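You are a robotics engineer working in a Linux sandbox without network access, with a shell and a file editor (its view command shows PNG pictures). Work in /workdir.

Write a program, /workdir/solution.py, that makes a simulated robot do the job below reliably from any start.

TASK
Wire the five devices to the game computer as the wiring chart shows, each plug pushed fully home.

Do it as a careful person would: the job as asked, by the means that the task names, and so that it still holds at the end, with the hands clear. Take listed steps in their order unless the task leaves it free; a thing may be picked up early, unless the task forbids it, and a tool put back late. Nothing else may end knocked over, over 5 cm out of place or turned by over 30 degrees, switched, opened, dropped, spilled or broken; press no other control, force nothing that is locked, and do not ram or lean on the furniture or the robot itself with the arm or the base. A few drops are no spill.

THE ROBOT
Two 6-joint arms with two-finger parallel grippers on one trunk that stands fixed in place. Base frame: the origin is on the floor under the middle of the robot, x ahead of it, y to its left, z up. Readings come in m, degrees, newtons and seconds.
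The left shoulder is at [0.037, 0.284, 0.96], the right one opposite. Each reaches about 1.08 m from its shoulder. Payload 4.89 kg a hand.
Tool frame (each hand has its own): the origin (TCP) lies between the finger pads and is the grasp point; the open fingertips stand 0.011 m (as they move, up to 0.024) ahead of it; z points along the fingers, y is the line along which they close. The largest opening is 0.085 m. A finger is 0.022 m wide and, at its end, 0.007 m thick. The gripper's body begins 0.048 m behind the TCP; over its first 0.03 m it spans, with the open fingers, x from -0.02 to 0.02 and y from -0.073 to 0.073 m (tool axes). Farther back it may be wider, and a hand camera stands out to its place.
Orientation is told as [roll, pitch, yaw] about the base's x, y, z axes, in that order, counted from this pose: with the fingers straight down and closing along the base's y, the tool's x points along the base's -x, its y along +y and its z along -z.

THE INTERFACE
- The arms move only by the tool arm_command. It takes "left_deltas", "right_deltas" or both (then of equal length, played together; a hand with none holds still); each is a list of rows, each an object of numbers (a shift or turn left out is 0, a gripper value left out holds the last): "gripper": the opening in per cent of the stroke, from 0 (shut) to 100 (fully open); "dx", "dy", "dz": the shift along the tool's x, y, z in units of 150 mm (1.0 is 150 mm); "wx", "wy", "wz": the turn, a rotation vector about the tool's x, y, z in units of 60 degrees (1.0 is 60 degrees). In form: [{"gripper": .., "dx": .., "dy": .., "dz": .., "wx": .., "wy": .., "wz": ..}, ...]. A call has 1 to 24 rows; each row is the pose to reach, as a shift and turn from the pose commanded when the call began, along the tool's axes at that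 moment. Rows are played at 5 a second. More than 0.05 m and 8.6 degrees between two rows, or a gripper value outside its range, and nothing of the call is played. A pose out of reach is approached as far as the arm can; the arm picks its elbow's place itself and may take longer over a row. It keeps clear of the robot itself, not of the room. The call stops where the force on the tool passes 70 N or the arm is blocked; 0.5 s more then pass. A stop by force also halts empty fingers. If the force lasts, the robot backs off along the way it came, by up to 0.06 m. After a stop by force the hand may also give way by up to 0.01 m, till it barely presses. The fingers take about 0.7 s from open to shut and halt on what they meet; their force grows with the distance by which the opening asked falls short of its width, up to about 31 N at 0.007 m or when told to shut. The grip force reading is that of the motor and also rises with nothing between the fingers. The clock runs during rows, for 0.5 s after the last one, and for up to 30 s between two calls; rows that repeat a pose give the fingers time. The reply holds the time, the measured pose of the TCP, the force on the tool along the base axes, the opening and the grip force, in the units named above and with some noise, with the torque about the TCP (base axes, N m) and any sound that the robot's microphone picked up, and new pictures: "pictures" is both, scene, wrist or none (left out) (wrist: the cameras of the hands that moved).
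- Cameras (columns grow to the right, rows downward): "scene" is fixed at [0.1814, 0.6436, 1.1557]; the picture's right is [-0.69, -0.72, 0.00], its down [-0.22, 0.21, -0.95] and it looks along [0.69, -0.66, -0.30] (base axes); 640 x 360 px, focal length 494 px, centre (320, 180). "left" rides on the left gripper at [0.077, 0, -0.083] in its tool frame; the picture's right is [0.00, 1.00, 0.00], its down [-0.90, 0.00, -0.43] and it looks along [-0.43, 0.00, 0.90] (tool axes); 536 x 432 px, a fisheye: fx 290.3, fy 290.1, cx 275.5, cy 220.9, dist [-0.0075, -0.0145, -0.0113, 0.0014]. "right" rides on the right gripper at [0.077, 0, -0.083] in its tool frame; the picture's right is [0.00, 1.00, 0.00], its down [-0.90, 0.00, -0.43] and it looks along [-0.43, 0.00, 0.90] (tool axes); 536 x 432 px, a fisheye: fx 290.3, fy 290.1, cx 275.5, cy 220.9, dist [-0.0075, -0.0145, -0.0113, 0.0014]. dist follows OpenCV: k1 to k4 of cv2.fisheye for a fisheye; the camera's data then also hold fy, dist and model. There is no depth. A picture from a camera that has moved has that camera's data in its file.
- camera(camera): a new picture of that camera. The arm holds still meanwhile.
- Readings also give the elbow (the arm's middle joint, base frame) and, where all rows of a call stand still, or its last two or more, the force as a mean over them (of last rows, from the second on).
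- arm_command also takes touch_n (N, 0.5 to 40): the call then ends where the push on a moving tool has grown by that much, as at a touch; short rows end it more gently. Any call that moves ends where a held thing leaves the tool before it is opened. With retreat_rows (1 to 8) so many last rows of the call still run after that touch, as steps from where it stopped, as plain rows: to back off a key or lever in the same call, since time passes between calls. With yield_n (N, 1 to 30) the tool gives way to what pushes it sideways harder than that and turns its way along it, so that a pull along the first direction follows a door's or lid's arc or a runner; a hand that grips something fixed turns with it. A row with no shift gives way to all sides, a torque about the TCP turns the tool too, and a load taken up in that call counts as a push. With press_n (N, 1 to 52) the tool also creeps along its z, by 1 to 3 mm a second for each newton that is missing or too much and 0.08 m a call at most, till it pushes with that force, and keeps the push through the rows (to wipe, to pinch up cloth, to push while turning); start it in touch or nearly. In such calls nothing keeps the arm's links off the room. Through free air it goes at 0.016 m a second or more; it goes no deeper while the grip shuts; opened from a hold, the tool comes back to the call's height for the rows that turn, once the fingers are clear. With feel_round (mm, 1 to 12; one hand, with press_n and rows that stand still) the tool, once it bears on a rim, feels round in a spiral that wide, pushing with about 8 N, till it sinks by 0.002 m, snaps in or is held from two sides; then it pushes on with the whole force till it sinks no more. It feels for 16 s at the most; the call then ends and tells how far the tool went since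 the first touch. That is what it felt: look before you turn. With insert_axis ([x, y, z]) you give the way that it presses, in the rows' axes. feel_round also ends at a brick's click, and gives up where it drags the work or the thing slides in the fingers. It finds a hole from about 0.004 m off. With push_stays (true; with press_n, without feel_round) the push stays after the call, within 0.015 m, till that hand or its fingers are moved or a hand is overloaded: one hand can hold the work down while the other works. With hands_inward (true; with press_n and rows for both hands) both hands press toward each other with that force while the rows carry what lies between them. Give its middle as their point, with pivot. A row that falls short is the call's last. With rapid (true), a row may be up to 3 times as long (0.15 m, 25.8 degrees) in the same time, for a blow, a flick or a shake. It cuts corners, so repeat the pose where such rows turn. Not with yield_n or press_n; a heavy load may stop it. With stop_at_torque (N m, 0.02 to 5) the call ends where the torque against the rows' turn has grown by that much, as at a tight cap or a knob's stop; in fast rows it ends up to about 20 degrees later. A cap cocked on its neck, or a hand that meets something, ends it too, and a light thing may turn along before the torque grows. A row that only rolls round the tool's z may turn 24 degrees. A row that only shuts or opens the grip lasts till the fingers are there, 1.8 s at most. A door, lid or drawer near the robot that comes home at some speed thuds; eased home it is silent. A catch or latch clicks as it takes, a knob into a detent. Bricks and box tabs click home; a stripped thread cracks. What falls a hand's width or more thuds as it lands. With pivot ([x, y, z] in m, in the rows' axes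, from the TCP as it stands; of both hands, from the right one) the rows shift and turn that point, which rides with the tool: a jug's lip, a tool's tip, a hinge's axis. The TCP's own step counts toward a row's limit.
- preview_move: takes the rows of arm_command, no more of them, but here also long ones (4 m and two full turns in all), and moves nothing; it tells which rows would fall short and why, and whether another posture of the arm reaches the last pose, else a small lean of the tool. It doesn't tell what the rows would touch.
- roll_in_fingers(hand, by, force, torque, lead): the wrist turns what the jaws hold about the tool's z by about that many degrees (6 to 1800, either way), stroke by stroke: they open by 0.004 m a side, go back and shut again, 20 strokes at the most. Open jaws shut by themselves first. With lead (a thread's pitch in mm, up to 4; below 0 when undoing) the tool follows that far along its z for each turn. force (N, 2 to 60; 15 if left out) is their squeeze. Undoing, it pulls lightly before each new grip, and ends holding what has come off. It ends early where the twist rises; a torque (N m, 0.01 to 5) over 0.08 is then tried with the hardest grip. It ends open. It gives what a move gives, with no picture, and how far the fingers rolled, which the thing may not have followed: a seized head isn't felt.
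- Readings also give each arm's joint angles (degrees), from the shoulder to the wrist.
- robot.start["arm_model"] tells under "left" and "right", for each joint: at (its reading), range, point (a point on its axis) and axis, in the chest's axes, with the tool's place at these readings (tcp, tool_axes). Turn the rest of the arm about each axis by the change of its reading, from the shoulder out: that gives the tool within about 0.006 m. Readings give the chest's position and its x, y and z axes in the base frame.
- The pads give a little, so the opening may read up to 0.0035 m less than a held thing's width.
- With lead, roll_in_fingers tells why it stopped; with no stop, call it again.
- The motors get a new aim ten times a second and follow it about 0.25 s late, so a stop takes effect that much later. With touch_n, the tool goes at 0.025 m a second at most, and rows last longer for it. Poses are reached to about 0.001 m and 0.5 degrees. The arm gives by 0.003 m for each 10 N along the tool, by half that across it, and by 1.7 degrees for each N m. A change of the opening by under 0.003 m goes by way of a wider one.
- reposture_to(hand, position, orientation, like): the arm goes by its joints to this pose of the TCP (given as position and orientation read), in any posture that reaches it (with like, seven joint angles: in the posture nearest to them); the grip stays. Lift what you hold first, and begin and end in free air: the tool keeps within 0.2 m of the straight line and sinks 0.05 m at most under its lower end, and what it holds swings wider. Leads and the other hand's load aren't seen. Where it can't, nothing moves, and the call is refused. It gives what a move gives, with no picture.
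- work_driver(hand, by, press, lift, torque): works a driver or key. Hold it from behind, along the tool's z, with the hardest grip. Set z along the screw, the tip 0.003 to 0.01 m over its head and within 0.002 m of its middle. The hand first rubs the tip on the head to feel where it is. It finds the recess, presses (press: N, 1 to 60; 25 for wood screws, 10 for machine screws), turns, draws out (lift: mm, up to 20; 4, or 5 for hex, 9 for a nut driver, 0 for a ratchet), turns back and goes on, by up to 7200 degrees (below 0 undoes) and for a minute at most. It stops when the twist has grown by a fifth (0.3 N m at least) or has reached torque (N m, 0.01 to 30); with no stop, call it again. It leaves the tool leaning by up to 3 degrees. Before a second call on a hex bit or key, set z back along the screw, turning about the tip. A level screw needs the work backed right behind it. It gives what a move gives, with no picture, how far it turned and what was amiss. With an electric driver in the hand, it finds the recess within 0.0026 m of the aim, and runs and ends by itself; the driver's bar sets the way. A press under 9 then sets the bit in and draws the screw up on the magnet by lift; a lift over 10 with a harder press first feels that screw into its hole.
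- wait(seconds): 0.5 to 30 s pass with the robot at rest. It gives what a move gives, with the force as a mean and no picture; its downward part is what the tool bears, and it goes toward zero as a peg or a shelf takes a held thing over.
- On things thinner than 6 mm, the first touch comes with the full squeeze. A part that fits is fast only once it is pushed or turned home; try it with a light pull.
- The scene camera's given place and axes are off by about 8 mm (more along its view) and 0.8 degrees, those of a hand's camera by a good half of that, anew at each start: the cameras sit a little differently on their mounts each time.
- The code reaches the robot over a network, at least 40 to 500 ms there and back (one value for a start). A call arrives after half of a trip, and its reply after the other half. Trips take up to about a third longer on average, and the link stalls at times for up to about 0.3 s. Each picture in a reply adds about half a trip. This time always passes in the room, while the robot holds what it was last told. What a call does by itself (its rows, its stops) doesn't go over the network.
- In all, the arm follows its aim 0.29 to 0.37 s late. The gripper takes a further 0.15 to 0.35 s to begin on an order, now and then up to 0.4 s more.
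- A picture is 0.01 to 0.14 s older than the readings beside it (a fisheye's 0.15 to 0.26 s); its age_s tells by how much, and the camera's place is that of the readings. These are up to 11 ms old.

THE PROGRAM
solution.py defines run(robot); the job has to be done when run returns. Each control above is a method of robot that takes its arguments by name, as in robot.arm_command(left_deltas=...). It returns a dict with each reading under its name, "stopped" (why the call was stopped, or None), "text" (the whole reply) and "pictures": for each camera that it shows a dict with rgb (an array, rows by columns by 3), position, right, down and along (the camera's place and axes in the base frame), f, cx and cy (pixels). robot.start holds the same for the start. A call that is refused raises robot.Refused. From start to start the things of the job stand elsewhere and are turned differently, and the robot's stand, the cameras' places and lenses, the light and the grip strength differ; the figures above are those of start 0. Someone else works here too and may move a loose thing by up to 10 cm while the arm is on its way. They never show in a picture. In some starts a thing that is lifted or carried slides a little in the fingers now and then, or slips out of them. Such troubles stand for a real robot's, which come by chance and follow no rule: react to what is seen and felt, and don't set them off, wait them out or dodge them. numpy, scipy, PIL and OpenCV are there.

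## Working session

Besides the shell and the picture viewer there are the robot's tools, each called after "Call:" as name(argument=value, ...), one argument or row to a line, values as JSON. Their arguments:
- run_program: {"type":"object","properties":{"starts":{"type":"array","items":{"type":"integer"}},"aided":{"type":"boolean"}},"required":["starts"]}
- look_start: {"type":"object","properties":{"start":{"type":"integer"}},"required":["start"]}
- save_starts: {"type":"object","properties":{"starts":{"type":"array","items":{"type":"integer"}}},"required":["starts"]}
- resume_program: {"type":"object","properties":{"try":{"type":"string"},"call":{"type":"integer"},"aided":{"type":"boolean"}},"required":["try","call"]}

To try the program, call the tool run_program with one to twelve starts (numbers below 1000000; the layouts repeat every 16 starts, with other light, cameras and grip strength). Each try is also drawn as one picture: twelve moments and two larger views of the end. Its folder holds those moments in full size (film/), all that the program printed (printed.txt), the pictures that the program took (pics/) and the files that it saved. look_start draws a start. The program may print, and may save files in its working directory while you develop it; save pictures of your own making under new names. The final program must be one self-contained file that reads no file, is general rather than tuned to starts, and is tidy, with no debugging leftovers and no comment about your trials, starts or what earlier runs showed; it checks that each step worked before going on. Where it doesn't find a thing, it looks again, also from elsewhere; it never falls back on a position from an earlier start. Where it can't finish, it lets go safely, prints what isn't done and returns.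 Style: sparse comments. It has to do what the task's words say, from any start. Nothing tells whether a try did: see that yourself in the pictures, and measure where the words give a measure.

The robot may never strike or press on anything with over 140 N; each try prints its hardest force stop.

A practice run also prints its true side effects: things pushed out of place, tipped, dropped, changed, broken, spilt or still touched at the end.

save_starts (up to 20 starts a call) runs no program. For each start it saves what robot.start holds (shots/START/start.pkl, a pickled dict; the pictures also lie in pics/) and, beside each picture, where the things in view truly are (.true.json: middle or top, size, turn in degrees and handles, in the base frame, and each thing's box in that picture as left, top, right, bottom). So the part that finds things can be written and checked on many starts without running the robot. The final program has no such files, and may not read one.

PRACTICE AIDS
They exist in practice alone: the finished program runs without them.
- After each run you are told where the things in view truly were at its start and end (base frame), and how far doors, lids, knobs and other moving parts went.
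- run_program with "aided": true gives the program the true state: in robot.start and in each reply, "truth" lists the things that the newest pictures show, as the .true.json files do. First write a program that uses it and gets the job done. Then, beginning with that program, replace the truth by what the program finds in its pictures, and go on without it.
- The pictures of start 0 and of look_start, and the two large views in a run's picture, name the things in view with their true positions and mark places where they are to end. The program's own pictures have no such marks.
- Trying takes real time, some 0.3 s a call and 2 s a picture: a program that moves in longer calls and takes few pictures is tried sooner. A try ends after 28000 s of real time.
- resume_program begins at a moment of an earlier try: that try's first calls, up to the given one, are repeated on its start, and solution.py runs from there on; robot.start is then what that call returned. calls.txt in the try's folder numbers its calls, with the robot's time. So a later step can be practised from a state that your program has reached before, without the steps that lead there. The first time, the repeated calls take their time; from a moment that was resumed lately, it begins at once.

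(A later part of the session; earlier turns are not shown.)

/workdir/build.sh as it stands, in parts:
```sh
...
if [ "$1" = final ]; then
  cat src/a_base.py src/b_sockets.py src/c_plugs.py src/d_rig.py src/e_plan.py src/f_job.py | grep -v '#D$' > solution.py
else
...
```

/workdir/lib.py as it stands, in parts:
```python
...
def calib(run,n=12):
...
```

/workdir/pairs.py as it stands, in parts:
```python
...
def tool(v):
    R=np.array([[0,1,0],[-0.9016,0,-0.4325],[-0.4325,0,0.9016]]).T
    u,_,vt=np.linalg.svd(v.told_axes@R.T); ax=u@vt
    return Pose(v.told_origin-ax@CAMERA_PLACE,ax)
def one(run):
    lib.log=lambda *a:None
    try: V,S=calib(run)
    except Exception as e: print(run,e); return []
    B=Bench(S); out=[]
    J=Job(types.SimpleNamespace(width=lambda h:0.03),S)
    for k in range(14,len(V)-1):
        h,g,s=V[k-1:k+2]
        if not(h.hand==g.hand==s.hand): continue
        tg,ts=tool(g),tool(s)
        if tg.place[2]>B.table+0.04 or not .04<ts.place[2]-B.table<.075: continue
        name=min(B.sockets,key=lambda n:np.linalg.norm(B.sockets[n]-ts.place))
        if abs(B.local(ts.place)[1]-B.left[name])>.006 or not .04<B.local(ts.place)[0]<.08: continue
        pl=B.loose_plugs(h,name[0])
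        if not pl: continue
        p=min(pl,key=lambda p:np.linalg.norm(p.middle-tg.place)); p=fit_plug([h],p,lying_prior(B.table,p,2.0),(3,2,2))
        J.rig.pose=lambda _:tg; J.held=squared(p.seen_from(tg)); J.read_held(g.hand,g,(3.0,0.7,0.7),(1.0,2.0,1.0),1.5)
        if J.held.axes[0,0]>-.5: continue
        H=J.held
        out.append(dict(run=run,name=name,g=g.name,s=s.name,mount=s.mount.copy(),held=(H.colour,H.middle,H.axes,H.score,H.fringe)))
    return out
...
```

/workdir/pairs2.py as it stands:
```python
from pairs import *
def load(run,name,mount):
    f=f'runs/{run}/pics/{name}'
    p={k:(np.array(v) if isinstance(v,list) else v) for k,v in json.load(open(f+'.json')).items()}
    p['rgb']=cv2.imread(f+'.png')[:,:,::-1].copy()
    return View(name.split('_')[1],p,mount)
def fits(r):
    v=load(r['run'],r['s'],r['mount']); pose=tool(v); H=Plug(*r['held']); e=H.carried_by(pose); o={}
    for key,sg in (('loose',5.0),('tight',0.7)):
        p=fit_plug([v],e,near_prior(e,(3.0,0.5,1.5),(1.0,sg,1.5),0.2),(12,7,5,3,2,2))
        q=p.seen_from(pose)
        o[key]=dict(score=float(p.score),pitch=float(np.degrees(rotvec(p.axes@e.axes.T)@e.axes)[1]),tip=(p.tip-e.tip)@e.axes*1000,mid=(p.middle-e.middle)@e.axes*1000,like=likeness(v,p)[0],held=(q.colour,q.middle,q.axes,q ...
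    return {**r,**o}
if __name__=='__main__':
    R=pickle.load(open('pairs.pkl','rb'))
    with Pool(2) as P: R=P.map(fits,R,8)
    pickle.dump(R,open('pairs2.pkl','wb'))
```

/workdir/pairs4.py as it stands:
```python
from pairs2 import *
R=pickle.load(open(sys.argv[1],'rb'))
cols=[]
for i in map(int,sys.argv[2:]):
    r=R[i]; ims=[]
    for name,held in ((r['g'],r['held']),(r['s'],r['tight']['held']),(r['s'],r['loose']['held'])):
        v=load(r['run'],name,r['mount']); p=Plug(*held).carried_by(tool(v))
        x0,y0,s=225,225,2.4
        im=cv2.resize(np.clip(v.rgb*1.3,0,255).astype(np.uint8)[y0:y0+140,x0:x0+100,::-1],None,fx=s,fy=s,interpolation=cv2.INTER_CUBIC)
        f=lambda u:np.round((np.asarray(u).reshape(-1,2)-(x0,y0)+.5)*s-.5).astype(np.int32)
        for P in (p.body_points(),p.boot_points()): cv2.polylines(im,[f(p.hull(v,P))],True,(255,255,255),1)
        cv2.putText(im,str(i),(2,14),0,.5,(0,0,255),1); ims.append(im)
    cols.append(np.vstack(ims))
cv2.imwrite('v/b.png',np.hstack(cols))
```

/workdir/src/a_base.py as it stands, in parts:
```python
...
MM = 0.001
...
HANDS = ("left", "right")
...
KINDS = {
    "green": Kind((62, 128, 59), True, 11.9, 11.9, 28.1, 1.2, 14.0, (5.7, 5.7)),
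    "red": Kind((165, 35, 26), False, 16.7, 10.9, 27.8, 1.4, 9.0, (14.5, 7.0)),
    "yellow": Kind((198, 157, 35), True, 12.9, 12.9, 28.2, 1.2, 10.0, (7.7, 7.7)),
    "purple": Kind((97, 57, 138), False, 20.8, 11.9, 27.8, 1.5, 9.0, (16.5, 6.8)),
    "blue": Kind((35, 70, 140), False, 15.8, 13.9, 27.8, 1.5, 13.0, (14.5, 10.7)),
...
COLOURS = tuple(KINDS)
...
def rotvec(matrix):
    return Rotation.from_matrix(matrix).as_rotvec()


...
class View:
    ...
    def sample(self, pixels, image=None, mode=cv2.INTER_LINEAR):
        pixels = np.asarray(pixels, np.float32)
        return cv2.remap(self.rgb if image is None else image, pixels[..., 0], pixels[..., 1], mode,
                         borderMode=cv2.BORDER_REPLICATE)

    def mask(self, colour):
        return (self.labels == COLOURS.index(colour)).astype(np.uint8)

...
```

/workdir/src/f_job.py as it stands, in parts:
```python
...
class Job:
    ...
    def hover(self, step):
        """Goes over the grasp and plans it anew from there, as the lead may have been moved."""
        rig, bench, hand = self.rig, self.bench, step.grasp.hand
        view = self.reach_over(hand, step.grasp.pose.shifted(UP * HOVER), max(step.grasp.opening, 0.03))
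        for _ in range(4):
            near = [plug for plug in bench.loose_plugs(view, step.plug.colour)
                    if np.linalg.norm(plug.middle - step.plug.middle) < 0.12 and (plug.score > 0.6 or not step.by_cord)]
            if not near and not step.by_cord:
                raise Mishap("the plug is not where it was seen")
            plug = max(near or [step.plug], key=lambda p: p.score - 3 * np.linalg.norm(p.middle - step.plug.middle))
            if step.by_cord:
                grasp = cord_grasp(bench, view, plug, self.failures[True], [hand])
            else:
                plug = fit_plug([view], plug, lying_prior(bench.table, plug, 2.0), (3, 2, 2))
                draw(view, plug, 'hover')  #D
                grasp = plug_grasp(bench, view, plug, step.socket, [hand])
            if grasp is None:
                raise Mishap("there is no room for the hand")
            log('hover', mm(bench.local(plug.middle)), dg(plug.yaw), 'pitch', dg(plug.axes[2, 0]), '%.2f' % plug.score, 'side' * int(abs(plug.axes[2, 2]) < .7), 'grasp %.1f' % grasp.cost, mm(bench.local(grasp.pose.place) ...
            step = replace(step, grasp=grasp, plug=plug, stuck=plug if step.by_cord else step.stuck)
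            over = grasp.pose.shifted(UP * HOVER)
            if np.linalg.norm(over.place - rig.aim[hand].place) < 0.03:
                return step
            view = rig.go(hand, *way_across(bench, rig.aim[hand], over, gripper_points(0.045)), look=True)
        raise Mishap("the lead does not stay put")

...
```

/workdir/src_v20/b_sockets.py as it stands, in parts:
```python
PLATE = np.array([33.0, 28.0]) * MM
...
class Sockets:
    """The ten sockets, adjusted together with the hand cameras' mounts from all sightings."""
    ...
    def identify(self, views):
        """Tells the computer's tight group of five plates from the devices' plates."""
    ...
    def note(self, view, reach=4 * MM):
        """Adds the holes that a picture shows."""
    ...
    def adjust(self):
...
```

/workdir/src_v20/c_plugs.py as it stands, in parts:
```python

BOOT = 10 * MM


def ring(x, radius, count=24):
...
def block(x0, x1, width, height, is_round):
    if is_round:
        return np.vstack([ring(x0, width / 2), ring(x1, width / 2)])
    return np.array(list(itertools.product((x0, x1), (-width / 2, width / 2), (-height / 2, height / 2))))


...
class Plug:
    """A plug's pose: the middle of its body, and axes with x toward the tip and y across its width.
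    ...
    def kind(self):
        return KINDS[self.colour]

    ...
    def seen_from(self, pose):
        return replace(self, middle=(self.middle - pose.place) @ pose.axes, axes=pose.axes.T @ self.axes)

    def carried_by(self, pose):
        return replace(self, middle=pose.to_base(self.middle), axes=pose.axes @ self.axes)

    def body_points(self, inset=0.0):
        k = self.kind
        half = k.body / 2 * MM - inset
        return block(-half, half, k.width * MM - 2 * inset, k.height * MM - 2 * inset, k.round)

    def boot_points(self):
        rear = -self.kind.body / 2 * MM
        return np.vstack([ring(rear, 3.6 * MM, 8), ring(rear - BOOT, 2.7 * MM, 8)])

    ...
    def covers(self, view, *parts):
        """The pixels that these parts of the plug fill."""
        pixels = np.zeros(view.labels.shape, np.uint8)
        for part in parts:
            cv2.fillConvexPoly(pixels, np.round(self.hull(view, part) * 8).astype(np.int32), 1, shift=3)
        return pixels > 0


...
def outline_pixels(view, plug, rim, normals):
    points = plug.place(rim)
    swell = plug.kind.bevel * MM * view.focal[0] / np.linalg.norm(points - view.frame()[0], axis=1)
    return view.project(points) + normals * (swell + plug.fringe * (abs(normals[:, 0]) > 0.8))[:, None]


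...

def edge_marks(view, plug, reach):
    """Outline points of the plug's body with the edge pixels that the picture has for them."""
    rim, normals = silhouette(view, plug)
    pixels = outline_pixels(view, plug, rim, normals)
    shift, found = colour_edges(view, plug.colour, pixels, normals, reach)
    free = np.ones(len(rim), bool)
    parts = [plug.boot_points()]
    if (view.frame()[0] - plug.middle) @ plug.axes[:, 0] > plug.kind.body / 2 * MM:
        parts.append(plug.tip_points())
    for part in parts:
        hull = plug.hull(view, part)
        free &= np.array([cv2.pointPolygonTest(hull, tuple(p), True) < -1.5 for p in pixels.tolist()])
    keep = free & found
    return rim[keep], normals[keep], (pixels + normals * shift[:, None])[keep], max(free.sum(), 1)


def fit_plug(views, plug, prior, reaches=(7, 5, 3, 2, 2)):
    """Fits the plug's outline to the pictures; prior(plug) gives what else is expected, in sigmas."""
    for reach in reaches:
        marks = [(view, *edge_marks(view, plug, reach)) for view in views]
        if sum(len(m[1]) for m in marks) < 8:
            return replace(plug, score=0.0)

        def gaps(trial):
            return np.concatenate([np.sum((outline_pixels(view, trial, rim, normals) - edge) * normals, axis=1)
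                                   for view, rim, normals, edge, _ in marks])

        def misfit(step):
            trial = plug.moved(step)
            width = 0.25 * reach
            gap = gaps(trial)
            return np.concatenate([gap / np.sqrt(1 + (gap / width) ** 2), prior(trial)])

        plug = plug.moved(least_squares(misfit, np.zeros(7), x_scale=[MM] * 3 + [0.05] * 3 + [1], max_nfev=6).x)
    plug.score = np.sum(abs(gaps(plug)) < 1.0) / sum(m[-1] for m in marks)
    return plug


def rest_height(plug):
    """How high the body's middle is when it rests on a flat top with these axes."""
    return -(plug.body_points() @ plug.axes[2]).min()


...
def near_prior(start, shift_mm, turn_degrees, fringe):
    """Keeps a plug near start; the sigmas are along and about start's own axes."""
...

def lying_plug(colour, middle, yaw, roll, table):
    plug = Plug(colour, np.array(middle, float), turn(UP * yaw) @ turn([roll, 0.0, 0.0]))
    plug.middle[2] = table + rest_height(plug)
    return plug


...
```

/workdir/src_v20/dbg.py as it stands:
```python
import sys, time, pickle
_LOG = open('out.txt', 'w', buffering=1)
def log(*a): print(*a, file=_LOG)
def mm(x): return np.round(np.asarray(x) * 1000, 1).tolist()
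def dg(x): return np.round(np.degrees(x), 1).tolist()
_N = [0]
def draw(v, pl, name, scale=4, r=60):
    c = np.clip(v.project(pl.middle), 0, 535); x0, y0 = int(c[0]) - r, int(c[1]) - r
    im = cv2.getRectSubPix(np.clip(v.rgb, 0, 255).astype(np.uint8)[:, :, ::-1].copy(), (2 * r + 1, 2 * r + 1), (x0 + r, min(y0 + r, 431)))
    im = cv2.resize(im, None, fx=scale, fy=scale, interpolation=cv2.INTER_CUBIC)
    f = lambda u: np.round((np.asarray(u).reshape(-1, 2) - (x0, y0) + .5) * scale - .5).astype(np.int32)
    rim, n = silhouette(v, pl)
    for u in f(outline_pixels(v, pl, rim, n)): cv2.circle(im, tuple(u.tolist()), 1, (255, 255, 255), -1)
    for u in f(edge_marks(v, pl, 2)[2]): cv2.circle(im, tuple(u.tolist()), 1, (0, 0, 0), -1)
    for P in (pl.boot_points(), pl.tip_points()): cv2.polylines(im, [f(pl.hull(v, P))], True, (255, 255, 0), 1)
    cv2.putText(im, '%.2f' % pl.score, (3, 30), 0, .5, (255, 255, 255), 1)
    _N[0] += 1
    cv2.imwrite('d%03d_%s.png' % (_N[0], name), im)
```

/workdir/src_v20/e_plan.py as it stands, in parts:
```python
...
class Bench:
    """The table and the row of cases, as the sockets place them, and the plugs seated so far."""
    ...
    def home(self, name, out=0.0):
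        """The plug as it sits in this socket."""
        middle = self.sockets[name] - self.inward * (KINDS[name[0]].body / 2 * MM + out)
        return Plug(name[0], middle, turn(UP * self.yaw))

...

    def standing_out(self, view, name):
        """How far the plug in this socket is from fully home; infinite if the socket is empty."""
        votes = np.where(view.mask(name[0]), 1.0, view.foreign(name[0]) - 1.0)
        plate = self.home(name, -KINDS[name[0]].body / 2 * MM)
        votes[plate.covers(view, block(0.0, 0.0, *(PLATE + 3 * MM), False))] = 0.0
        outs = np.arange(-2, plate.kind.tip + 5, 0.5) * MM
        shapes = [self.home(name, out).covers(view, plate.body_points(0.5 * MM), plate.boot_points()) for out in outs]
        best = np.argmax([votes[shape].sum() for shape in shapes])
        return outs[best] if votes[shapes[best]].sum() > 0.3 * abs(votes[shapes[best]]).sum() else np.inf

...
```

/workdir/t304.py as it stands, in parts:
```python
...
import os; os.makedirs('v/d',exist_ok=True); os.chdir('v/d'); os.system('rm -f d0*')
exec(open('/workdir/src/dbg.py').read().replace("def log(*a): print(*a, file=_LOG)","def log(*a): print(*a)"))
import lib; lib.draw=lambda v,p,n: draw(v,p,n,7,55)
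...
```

View /workdir/v/b.png

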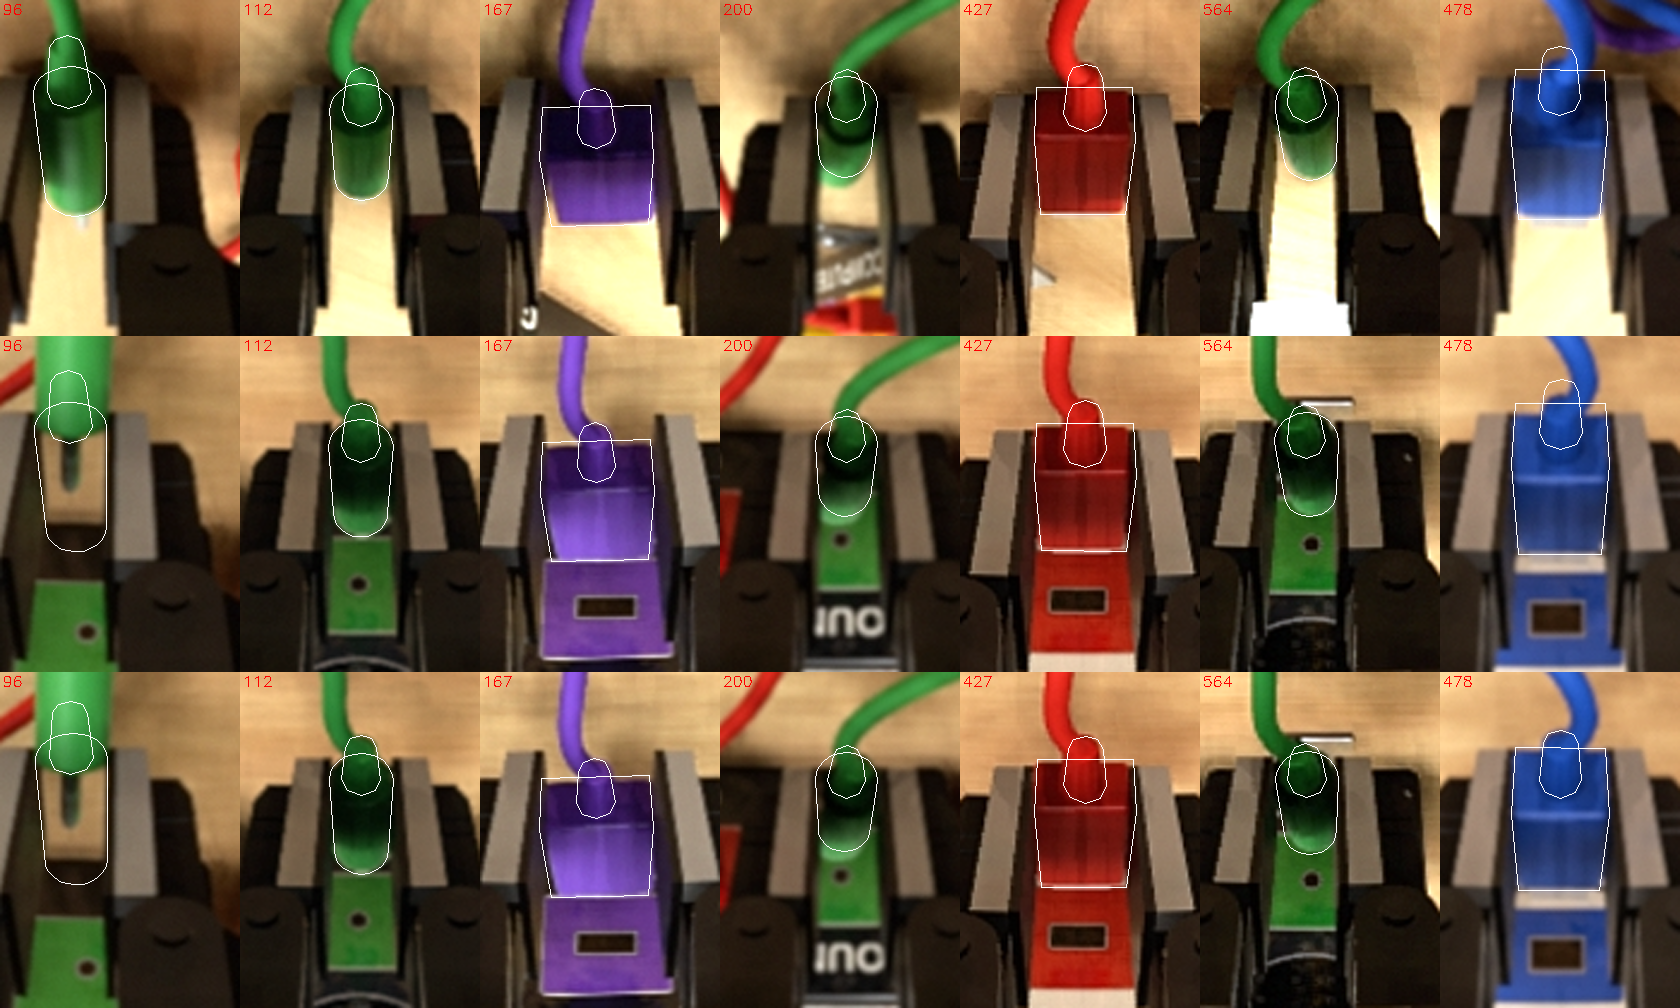

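```bash
cd /workdir && rm -rf src_v2 && cp -r src src_v2 && grep -n "fit_plug\|edge_marks" src/*.py && python3 - <<'E'
import re
def sub(f,a,b,n=1):
    s=open(f).read(); assert s.count(a)>=1,(f,a); 
    if n==1: assert s.count(a)==1,(f,a)
    open(f,'w').write(s.replace(a,b))
f='src/c_plugs.py'
sub(f,'''def edge_marks(view, plug, reach):
    """Outline points of the plug's body with the edge pixels that the picture has for them."""
''','''def edge_marks(view, plug, reach, ignore):
    """Outline points of the plug's body with the edge pixels that the picture has for them."""
''')
sub(f,'''    keep = free & found
    return rim[keep], normals[keep], (pixels + normals * shift[:, None])[keep], max(free.sum(), 1)
''','''    edges = pixels + normals * shift[:, None]
    keep = free & found
    if ignore is not None:
        keep &= view.sample(edges[None], ignore.astype(np.uint8))[0] == 0
    return rim[keep], normals[keep], edges[keep], max(free.sum(), 1)
''')
s=open(f).read()
a=s.index('def fit_plug('); b=s.index('def rest_height')
s=s[:a]+'''def fit_plug(view, plug, prior, reaches, ignore=None):
    """Fits the plug's outline to the picture; prior(plug) gives what else is expected, in sigmas."""
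    for reach in reaches:
        rim, normals, edges, sought = edge_marks(view, plug, reach, ignore)
        if len(rim) < 8:
            return replace(plug, score=0.0)

        def gaps(trial):
            return np.sum((outline_pixels(view, trial, rim, normals) - edges) * normals, axis=1)

        def misfit(step):
            trial = plug.moved(step)
            width = 0.25 * reach
            gap = gaps(trial)
            return np.concatenate([gap / np.sqrt(1 + (gap / width) ** 2), prior(trial)])

        plug = plug.moved(least_squares(misfit, np.zeros(7), x_scale=[MM] * 3 + [0.05] * 3 + [1], max_nfev=6).x)
    plug.score = np.sum(abs(gaps(plug)) < 1.0) / sought
    return plug


'''+s[b:]
s=s.replace('fit_plug([view],','fit_plug(view,')
s=s.replace('''def lying_plug(''','''def fit_held(view, expected, ignore=None):
    """The plug in the fingers. Its tilt is hard to see, so only a clear change of it is believed."""
    def fit(guess, tilt_sigma):
        prior = near_prior(guess, (3.0, 0.5, 1.5), (1.0, tilt_sigma, 1.5), 0.2)
        return fit_plug(view, guess, prior, HELD_REACHES, ignore)

    def has_moved(plug):
        return (plug.axes[:, 0] @ expected.axes[:, 0] < np.cos(np.radians(8))
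                or np.linalg.norm(plug.middle - expected.middle) > 4 * MM)

    steady = fit(expected, 0.7)
    guesses = [expected.moved(np.r_[expected.axes[:, 0] * slide * MM, expected.axes[:, 1] * np.radians(tilt), 0.0])
               for slide, tilt in itertools.product((0, -10, -20), (0, -25, 25))]
    moved = max(filter(has_moved, (fit(guess, 5.0) for guess in guesses)), key=lambda plug: plug.score, default=steady)
    return moved if moved.score > steady.score + 0.15 else steady


def lying_plug(''')
s=s.replace('BOOT = 10 * MM\n','BOOT = 10 * MM\nHELD_REACHES = (12, 7, 5, 3, 2, 2)\n')
open(f,'w').write(s)
sub('src/f_job.py','fit_plug([view],','fit_plug(view,',0)
sub('src/dbg.py','edge_marks(v, pl, 2)','edge_marks(v, pl, 2, None)')
f='src/e_plan.py'
sub(f,'''    def standing_out(self, view, name):''','''    def plate_pixels(self, view, name):
        """The pixels of this socket's plate, which has its plug's colour."""
        flush = self.home(name, -KINDS[name[0]].body / 2 * MM)
        return flush.covers(view, block(0.0, 0.0, *(PLATE + 3 * MM), False))

    def standing_out(self, view, name):''')
sub(f,'''        plate = self.home(name, -KINDS[name[0]].body / 2 * MM)
        votes[plate.covers(view, block(0.0, 0.0, *(PLATE + 3 * MM), False))] = 0.0
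        outs = np.arange(-2, plate.kind.tip + 5, 0.5) * MM
        shapes = [self.home(name, out).covers(view, plate.body_points(0.5 * MM), plate.boot_points()) for out in outs]
''','''        votes[self.plate_pixels(view, name)] = 0.0
        plug = self.home(name)
        outs = np.arange(-2, plug.kind.tip + 5, 0.5) * MM
        shapes = [self.home(name, out).covers(view, plug.body_points(0.5 * MM), plug.boot_points()) for out in outs]
''')
E
sed -i 's/fit_plug(\[h\]/fit_plug(h/' pairs.py
cat > pairs5.py <<'E'
from pairs2 import *
def bench(run):
    V,S=calib(run); return types.SimpleNamespace(places=S.places,yaw=S.yaw)
def calib_fast(run):
    fs=[f for f in sorted(glob.glob(f'runs/{run}/pics/*.png')) if 'scene' not in f and '/000_' not in f][:12]
    mounts={h:np.zeros(6) for h in HANDS}
    V=[load(run,os.path.basename(f)[:-4],mounts[f[:-4].split('_')[-1]]) for f in fs]
    S=Sockets(mounts); assert S.identify(V[:4])
    for k in range(4,12,2):
        for v in V[k:k+2]: S.note(v,10*MM)
        S.adjust()
    return dict(places=S.places,yaw=S.yaw)
def f2(r):
    B=Bench(types.SimpleNamespace(**C[r['run']]))
    v=load(r['run'],r['s'],r['mount']); pose=tool(v); e=Plug(*r['held']).carried_by(pose)
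    t=time.process_time(); p=fit_held(v,e,B.plate_pixels(v,r['name'])); t=time.process_time()-t; q=p.seen_from(pose)
    boot=e.covers(v,e.boot_points())
    o=dict(t=t,boot=v.mask(e.colour)[boot].mean(),score=float(p.score),pitch=float(np.degrees(rotvec(p.axes@e.axes.T)@e.axes)[1]),tip=(p.tip-e.tip)@e.axes*1000,held=(q.colour,q.middle,q.axes,q.score,q.fringe))
    return {**r,'tight':o,'loose':r.get('loose',o)}
if __name__=='__main__':
    R=pickle.load(open(sys.argv[1],'rb'))
    C=pickle.load(open('cal.pkl','rb')) if os.path.exists('cal.pkl') else {}
    need=sorted({r['run'] for r in R}-set(C))
    with Pool(2) as P: C.update(zip(need,P.map(calib_fast,need,1)))
    pickle.dump(C,open('cal.pkl','wb'))
    with Pool(2) as P: R=P.map(f2,R,8)
    pickle.dump(R,open('pairs5.pkl','wb'))
    np.set_printoptions(precision=2,suppress=True)
    for c in COLOURS:
        Q=[r['tight'] for r in R if r['name'][0]==c]; P=[0,2,10,50,90,98]
        print(c,len(Q),'tipz',np.percentile([r['tip'][2] for r in Q],P),'score',np.percentile([r['score'] for r in Q],P),'boot',np.percentile([r['boot'] for r in Q],P[:4]),'t',np.mean([r['t'] for r in Q]).round(2))
    for i,r in enumerate(R):
        t=r['tight']
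        if abs(t['pitch'])>3 or abs(t['tip'][2])>1.8 or abs(t['tip'][0])>3: print(i,r['run'],r['name'],r['s'],'%.2f pitch %.1f'%(t['score'],t['pitch']),t['tip'],'boot %.2f'%t['boot'])
E
time OMP_NUM_THREADS=1 python3 pairs5.py pairs2.pkl
```

```text
src/c_plugs.py:124:def edge_marks(view, plug, reach):
src/c_plugs.py:140:def fit_plug(views, plug, prior, reaches=(7, 5, 3, 2, 2)):
src/c_plugs.py:143:        marks = [(view, *edge_marks(view, plug, reach)) for view in views]
src/c_plugs.py:245:            plug = fit_plug([view], guess, lying_prior(table, guess), (6, 4, 2))
src/dbg.py:14:    for u in f(edge_marks(v, pl, 2)[2]): cv2.circle(im, tuple(u.tolist()), 1, (0, 0, 0), -1)
src/f_job.py:174:                plug = fit_plug([view], plug, lying_prior(bench.table, plug, 2.0), (3, 2, 2))
src/f_job.py:226:        plug = fit_plug([view], expected, near_prior(expected, shift_mm, turn_degrees, fringe), (12, 7, 5, 3, 2, 2))
src/x1.py:34:        p=fit_plug([v],p,lying_prior(table,p),(12,7,5,3,2)); draw(v,p,'hover'); log('hover',mm(p.middle),dg(p.yaw),p.score)
src/x1.py:37:        p=fit_plug([v],p,lying_prior(table,p)); draw(v,p,'down'); log('down',mm(p.middle),dg(p.yaw),p.score)
src/x1.py:43:            p=fit_plug([v],p0,prior,(10,7,5,3,2,2)); draw(v,p,name)
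green 114 tipz [-14.6   -1.23  -0.33   0.19   0.47   2.19] score [0.19 0.33 0.5  0.72 0.85 0.92] boot [0.76 0.85 0.94 0.99] t 1.09
red 111 tipz [-1.48 -1.02 -0.6  -0.13  0.34  1.22] score [0.24 0.45 0.54 0.68 0.78 0.84] boot [0.94 0.96 0.98 1.  ] t 1.11
yellow 111 tipz [-0.86 -0.62 -0.41  0.11  0.69  8.38] score [0.34 0.45 0.51 0.64 0.77 0.83] boot [0.89 0.97 0.98 1.  ] t 1.1
purple 116 tipz [-7.4  -1.08 -0.46  0.13  0.89  1.61] score [0.19 0.43 0.5  0.7  0.88 0.97] boot [0.   0.92 0.97 0.99] t 1.14
blue 113 tipz [-15.04  -0.69  -0.36  -0.     0.32   0.61] score [0.44 0.56 0.67 0.8  0.92 0.99] boot [0.81 0.95 0.96 0.98] t 1.16
96 015_start62 ('green', 'computer') 143_left 0.54 pitch 29.0 [-26.4    0.19 -14.6 ] boot 0.96
160 015_start78 ('yellow', 'computer') 098_left 0.80 pitch -25.1 [-3.84  0.64  8.49] boot 1.00
200 017_start110 ('green', 'computer') 084_left 0.19 pitch 26.2 [-12.93   0.   -12.31] boot 0.86
325 020_start207 ('purple', 'device') 230_right 0.84 pitch 15.1 [ 1.25  0.07 -4.65] boot 0.51
330 020_start208 ('green', 'computer') 098_left 0.89 pitch -1.4 [-4.27 -0.26  2.62] boot 1.00
347 020_start211 ('purple', 'computer') 034_right 0.64 pitch -18.2 [-3.15 -0.47  2.75] boot 1.00
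381 021_start213 ('green', 'computer') 067_left 0.70 pitch -25.2 [-9.84 -0.45 14.38] boot 0.98
410 021_start217 ('yellow', 'computer') 051_right 0.77 pitch -25.2 [-3.36 -0.55  7.98] boot 0.99
430 021_start223 ('yellow', 'computer') 065_left 0.81 pitch -25.0 [-4.44  0.11  8.86] boot 0.98
477 022_start303 ('blue', 'device') 202_right 0.90 pitch 23.7 [ -9.51   0.36 -15.04] boot 1.00
480 022_start303 ('purple', 'device') 382_right 0.77 pitch 23.8 [ 3.31  0.03 -7.4 ] boot 0.00
518 022_start307 ('yellow', 'computer') 082_right 0.74 pitch -25.7 [-9.17  1.74 12.73] boot 0.89
527 022_start308 ('green', 'computer') 053_left 0.77 pitch -4.2 [-6.22  0.21  4.74] boot 0.92
real	6m49.625s
user	13m17.471s
sys	0m2.322s
```

```bash
cd /workdir && python3 pairs4.py pairs5.pkl 160 325 330 347 381 480 518
```

```text
(no output)
```

View /workdir/v/b.png

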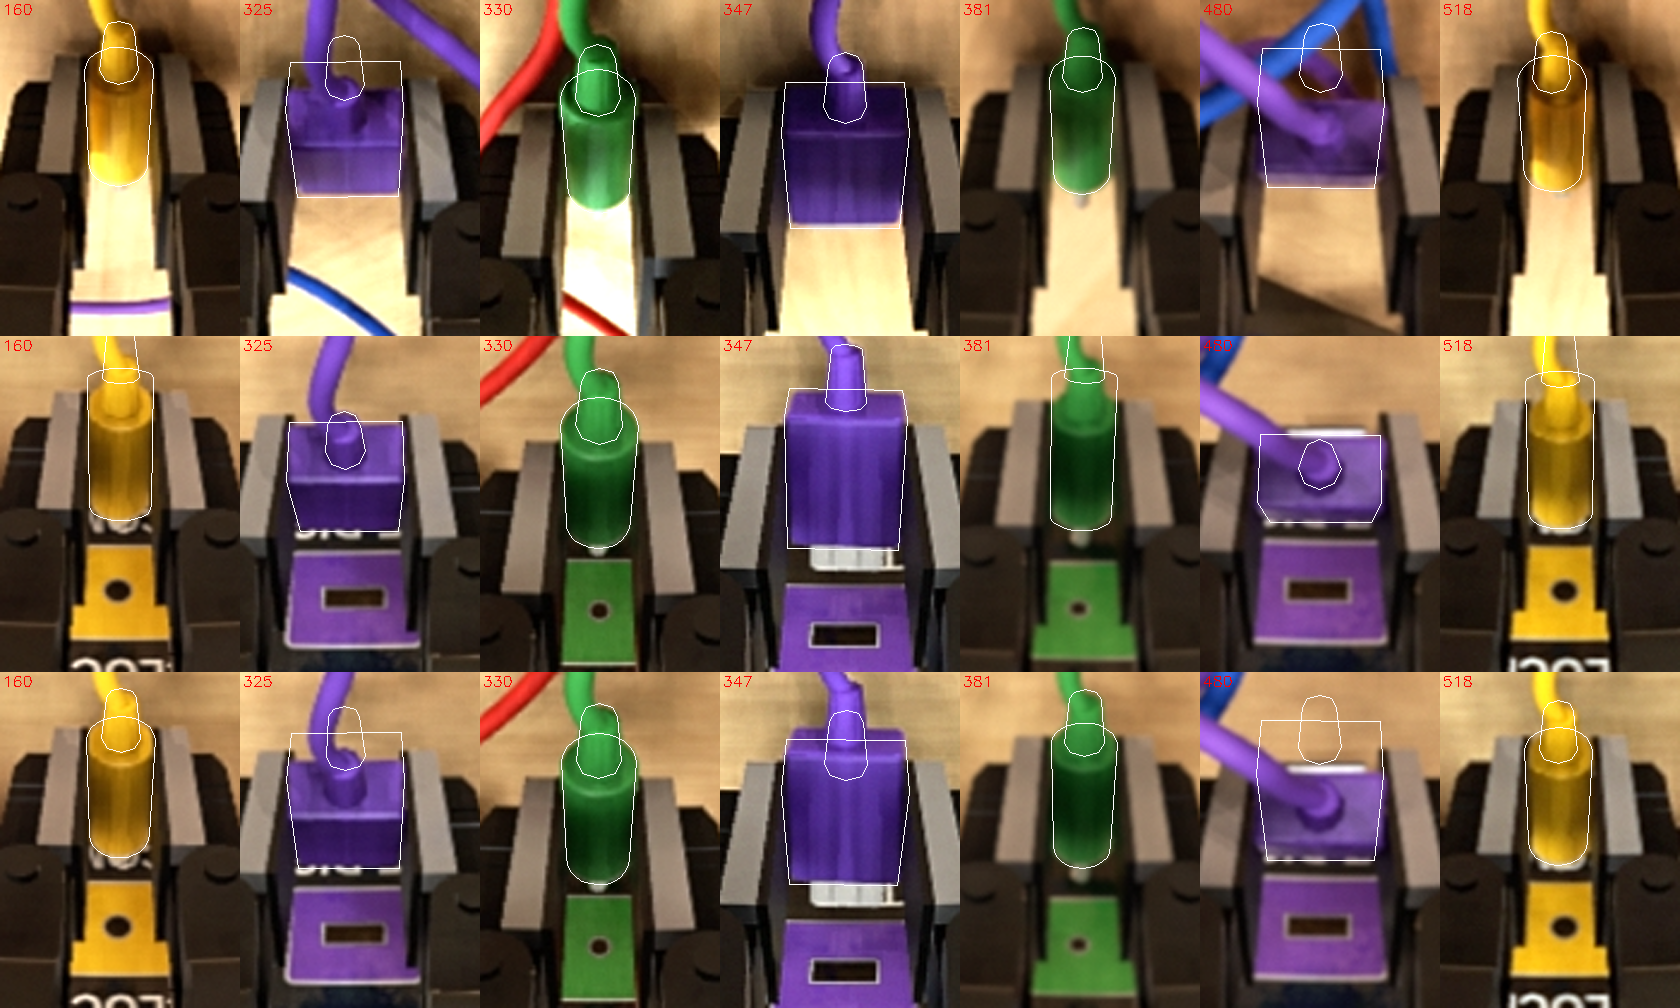

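```bash
cd /workdir && cat > pairs6.py <<'E'
from pairs5 import *
def f3(r):
    B=Bench(types.SimpleNamespace(**C[r['run']]))
    v=load(r['run'],r['s'],r['mount']); pose=tool(v); e=Plug(*r['held']).carried_by(pose); ig=B.plate_pixels(v,r['name'])
    own=v.mask(e.colour)>0
    votes=np.where(own,1.0,-1.0*(v.rgb.max(axis=-1)>90)); votes[ig]=0
    out=[]
    for slide,tilt,sg in [(0,0,.7)]+[(s,t,5.) for s in (0,-10,-20) for t in (0,-25,25)]:
        g=e.moved(np.r_[e.axes[:,0]*slide*MM,e.axes[:,1]*np.radians(tilt),0.0])
        p=fit_plug(v,g,near_prior(g,(3.0,0.5,1.5),(1.0,sg,1.5),0.2),HELD_REACHES,ig)
        c=p.covers(v,p.body_points(),p.boot_points()); q=p.seen_from(pose)
        out.append(dict(start=(slide,tilt),score=float(p.score),votes=votes[c].sum(),area=c.sum(),pitch=float(np.degrees(rotvec(p.axes@e.axes.T)@e.axes)[1]),shift=np.linalg.norm(p.middle-e.middle)*1000,tip=(p.tip-e.tip)@e.axes*1000,held=(q.colour,q.middle,q.axes,q.score,q.fringe)))
    return {**r,'cands':out}
if __name__=='__main__':
    R=pickle.load(open(sys.argv[1],'rb')); C=pickle.load(open('cal.pkl','rb'))
    with Pool(2) as P: R=P.map(f3,R,8)
    pickle.dump(R,open('pairs6.pkl','wb'))
E
time OMP_NUM_THREADS=1 python3 pairs6.py pairs2.pkl; cat > pairs7.py <<'E'
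import pickle,numpy as np
np.set_printoptions(precision=1,suppress=True)
R=pickle.load(open('pairs6.pkl','rb')); L=[]
for i,r in enumerate(R):
    s,*c=r['cands']; c=[x for x in c if (abs(x['pitch'])>8 or x['shift']>4) and x['score']>.45]
    if not c: continue
    m=max(c,key=lambda x:x['score']); g=(m['votes']-s['votes'])/s['area']
    if m['score']>s['score']+.05: L.append((g,i,r['run'],r['name'],m['start'],'steady %.2f moved %.2f pitch %.0f'%(s['score'],m['score'],m['pitch']),m['tip']))
for l in sorted(L,key=lambda l:-l[0])[:30]: print('%.3f'%l[0],*l[1:])
print(len(L))
E
python3 pairs7.py
```

```text
0.826 96 015_start62 ('green', 'computer') (-20, 25) steady 0.00 moved 0.54 pitch 29 [-26.4   0.2 -14.6]
0.364 480 022_start303 ('purple', 'device') (0, 25) steady 0.41 moved 0.77 pitch 24 [ 3.3  0.  -7.4]
0.153 477 022_start303 ('blue', 'device') (-10, 25) steady 0.48 moved 0.90 pitch 24 [ -9.5   0.4 -15. ]
0.109 325 020_start207 ('purple', 'device') (0, 25) steady 0.60 moved 0.84 pitch 15 [ 1.2  0.1 -4.6]
0.045 347 020_start211 ('purple', 'computer') (0, -25) steady 0.44 moved 0.64 pitch -18 [-3.2 -0.5  2.8]
0.039 330 020_start208 ('green', 'computer') (-10, 0) steady 0.68 moved 0.89 pitch -1 [-4.3 -0.3  2.6]
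0.027 290 020_start204 ('green', 'computer') (-10, 0) steady 0.78 moved 0.87 pitch -1 [-3.6  0.7  2.7]
0.026 519 022_start307 ('green', 'computer') (-10, 0) steady 0.62 moved 0.68 pitch -1 [-3.7 -0.2  1.9]
0.024 220 017_start126 ('green', 'computer') (-10, 0) steady 0.76 moved 0.89 pitch -2 [-3.7  0.1  3.1]
0.019 528 022_start308 ('red', 'computer') (-10, 0) steady 0.46 moved 0.55 pitch 2 [-3.5 -0.1  1.9]
0.013 39 014_start54 ('blue', 'device') (0, -25) steady 0.82 moved 0.88 pitch -25 [-4.  -0.2  9.9]
0.012 443 022_start300 ('green', 'computer') (0, -25) steady 0.61 moved 0.67 pitch -24 [-4.   0.4  9.7]
0.011 76 014_start71 ('green', 'computer') (-10, 0) steady 0.70 moved 0.80 pitch -1 [-3.9 -0.1  2.2]
0.010 307 020_start206 ('purple', 'computer') (0, 25) steady 0.74 moved 0.81 pitch 4 [-3.3 -0.5  0.9]
0.005 337 020_start209 ('green', 'computer') (-10, 0) steady 0.72 moved 0.78 pitch -2 [-3.8  0.   3.4]
0.003 41 014_start57 ('green', 'computer') (0, -25) steady 0.75 moved 0.85 pitch -26 [-4.7 -0.1 10.3]
-0.002 386 021_start213 ('green', 'device') (-10, 0) steady 0.65 moved 0.74 pitch -1 [-3.4 -0.5  3. ]
-0.003 537 022_start309 ('green', 'computer') (0, -25) steady 0.67 moved 0.74 pitch -24 [-4.7 -0.1 10. ]
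-0.005 355 020_start211 ('purple', 'device') (-10, 25) steady 0.55 moved 0.62 pitch 4 [-6.7 -0.4  3. ]
-0.017 45 014_start57 ('purple', 'computer') (-10, 25) steady 0.52 moved 0.58 pitch 3 [-8.3  0.2  3.5]
-0.017 345 020_start209 ('green', 'device') (-10, 0) steady 0.81 moved 0.94 pitch -3 [-3.6 -0.1  3.5]
-0.018 450 022_start301 ('yellow', 'computer') (0, -25) steady 0.59 moved 0.65 pitch -26 [-3.5  0.9  8.9]
-0.029 527 022_start308 ('green', 'computer') (-10, 0) steady 0.61 moved 0.77 pitch -4 [-6.2  0.2  4.7]
-0.029 180 017_start107 ('red', 'computer') (0, -25) steady 0.54 moved 0.66 pitch -25 [-3.2  1.   7.8]
-0.033 169 017_start106 ('yellow', 'computer') (0, -25) steady 0.41 moved 0.47 pitch -25 [-4.1  0.2  8.5]
-0.034 54 014_start61 ('green', 'computer') (0, -25) steady 0.57 moved 0.64 pitch -25 [-5.7 -0.5  8.9]
-0.036 160 015_start78 ('yellow', 'computer') (0, -25) steady 0.65 moved 0.80 pitch -25 [-3.8  0.6  8.5]
-0.036 494 022_start305 ('yellow', 'computer') (0, -25) steady 0.54 moved 0.61 pitch -25 [-3.6  0.4  8.4]
-0.038 236 017_start63 ('yellow', 'computer') (0, -25) steady 0.67 moved 0.78 pitch -25 [-4.4  0.5  8.7]
-0.042 105 015_start63 ('green', 'computer') (0, -25) steady 0.62 moved 0.72 pitch -25 [-4.9 -0.3 10.5]
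68
real	5m41.212s
user	11m13.509s
sys	0m0.515s
```

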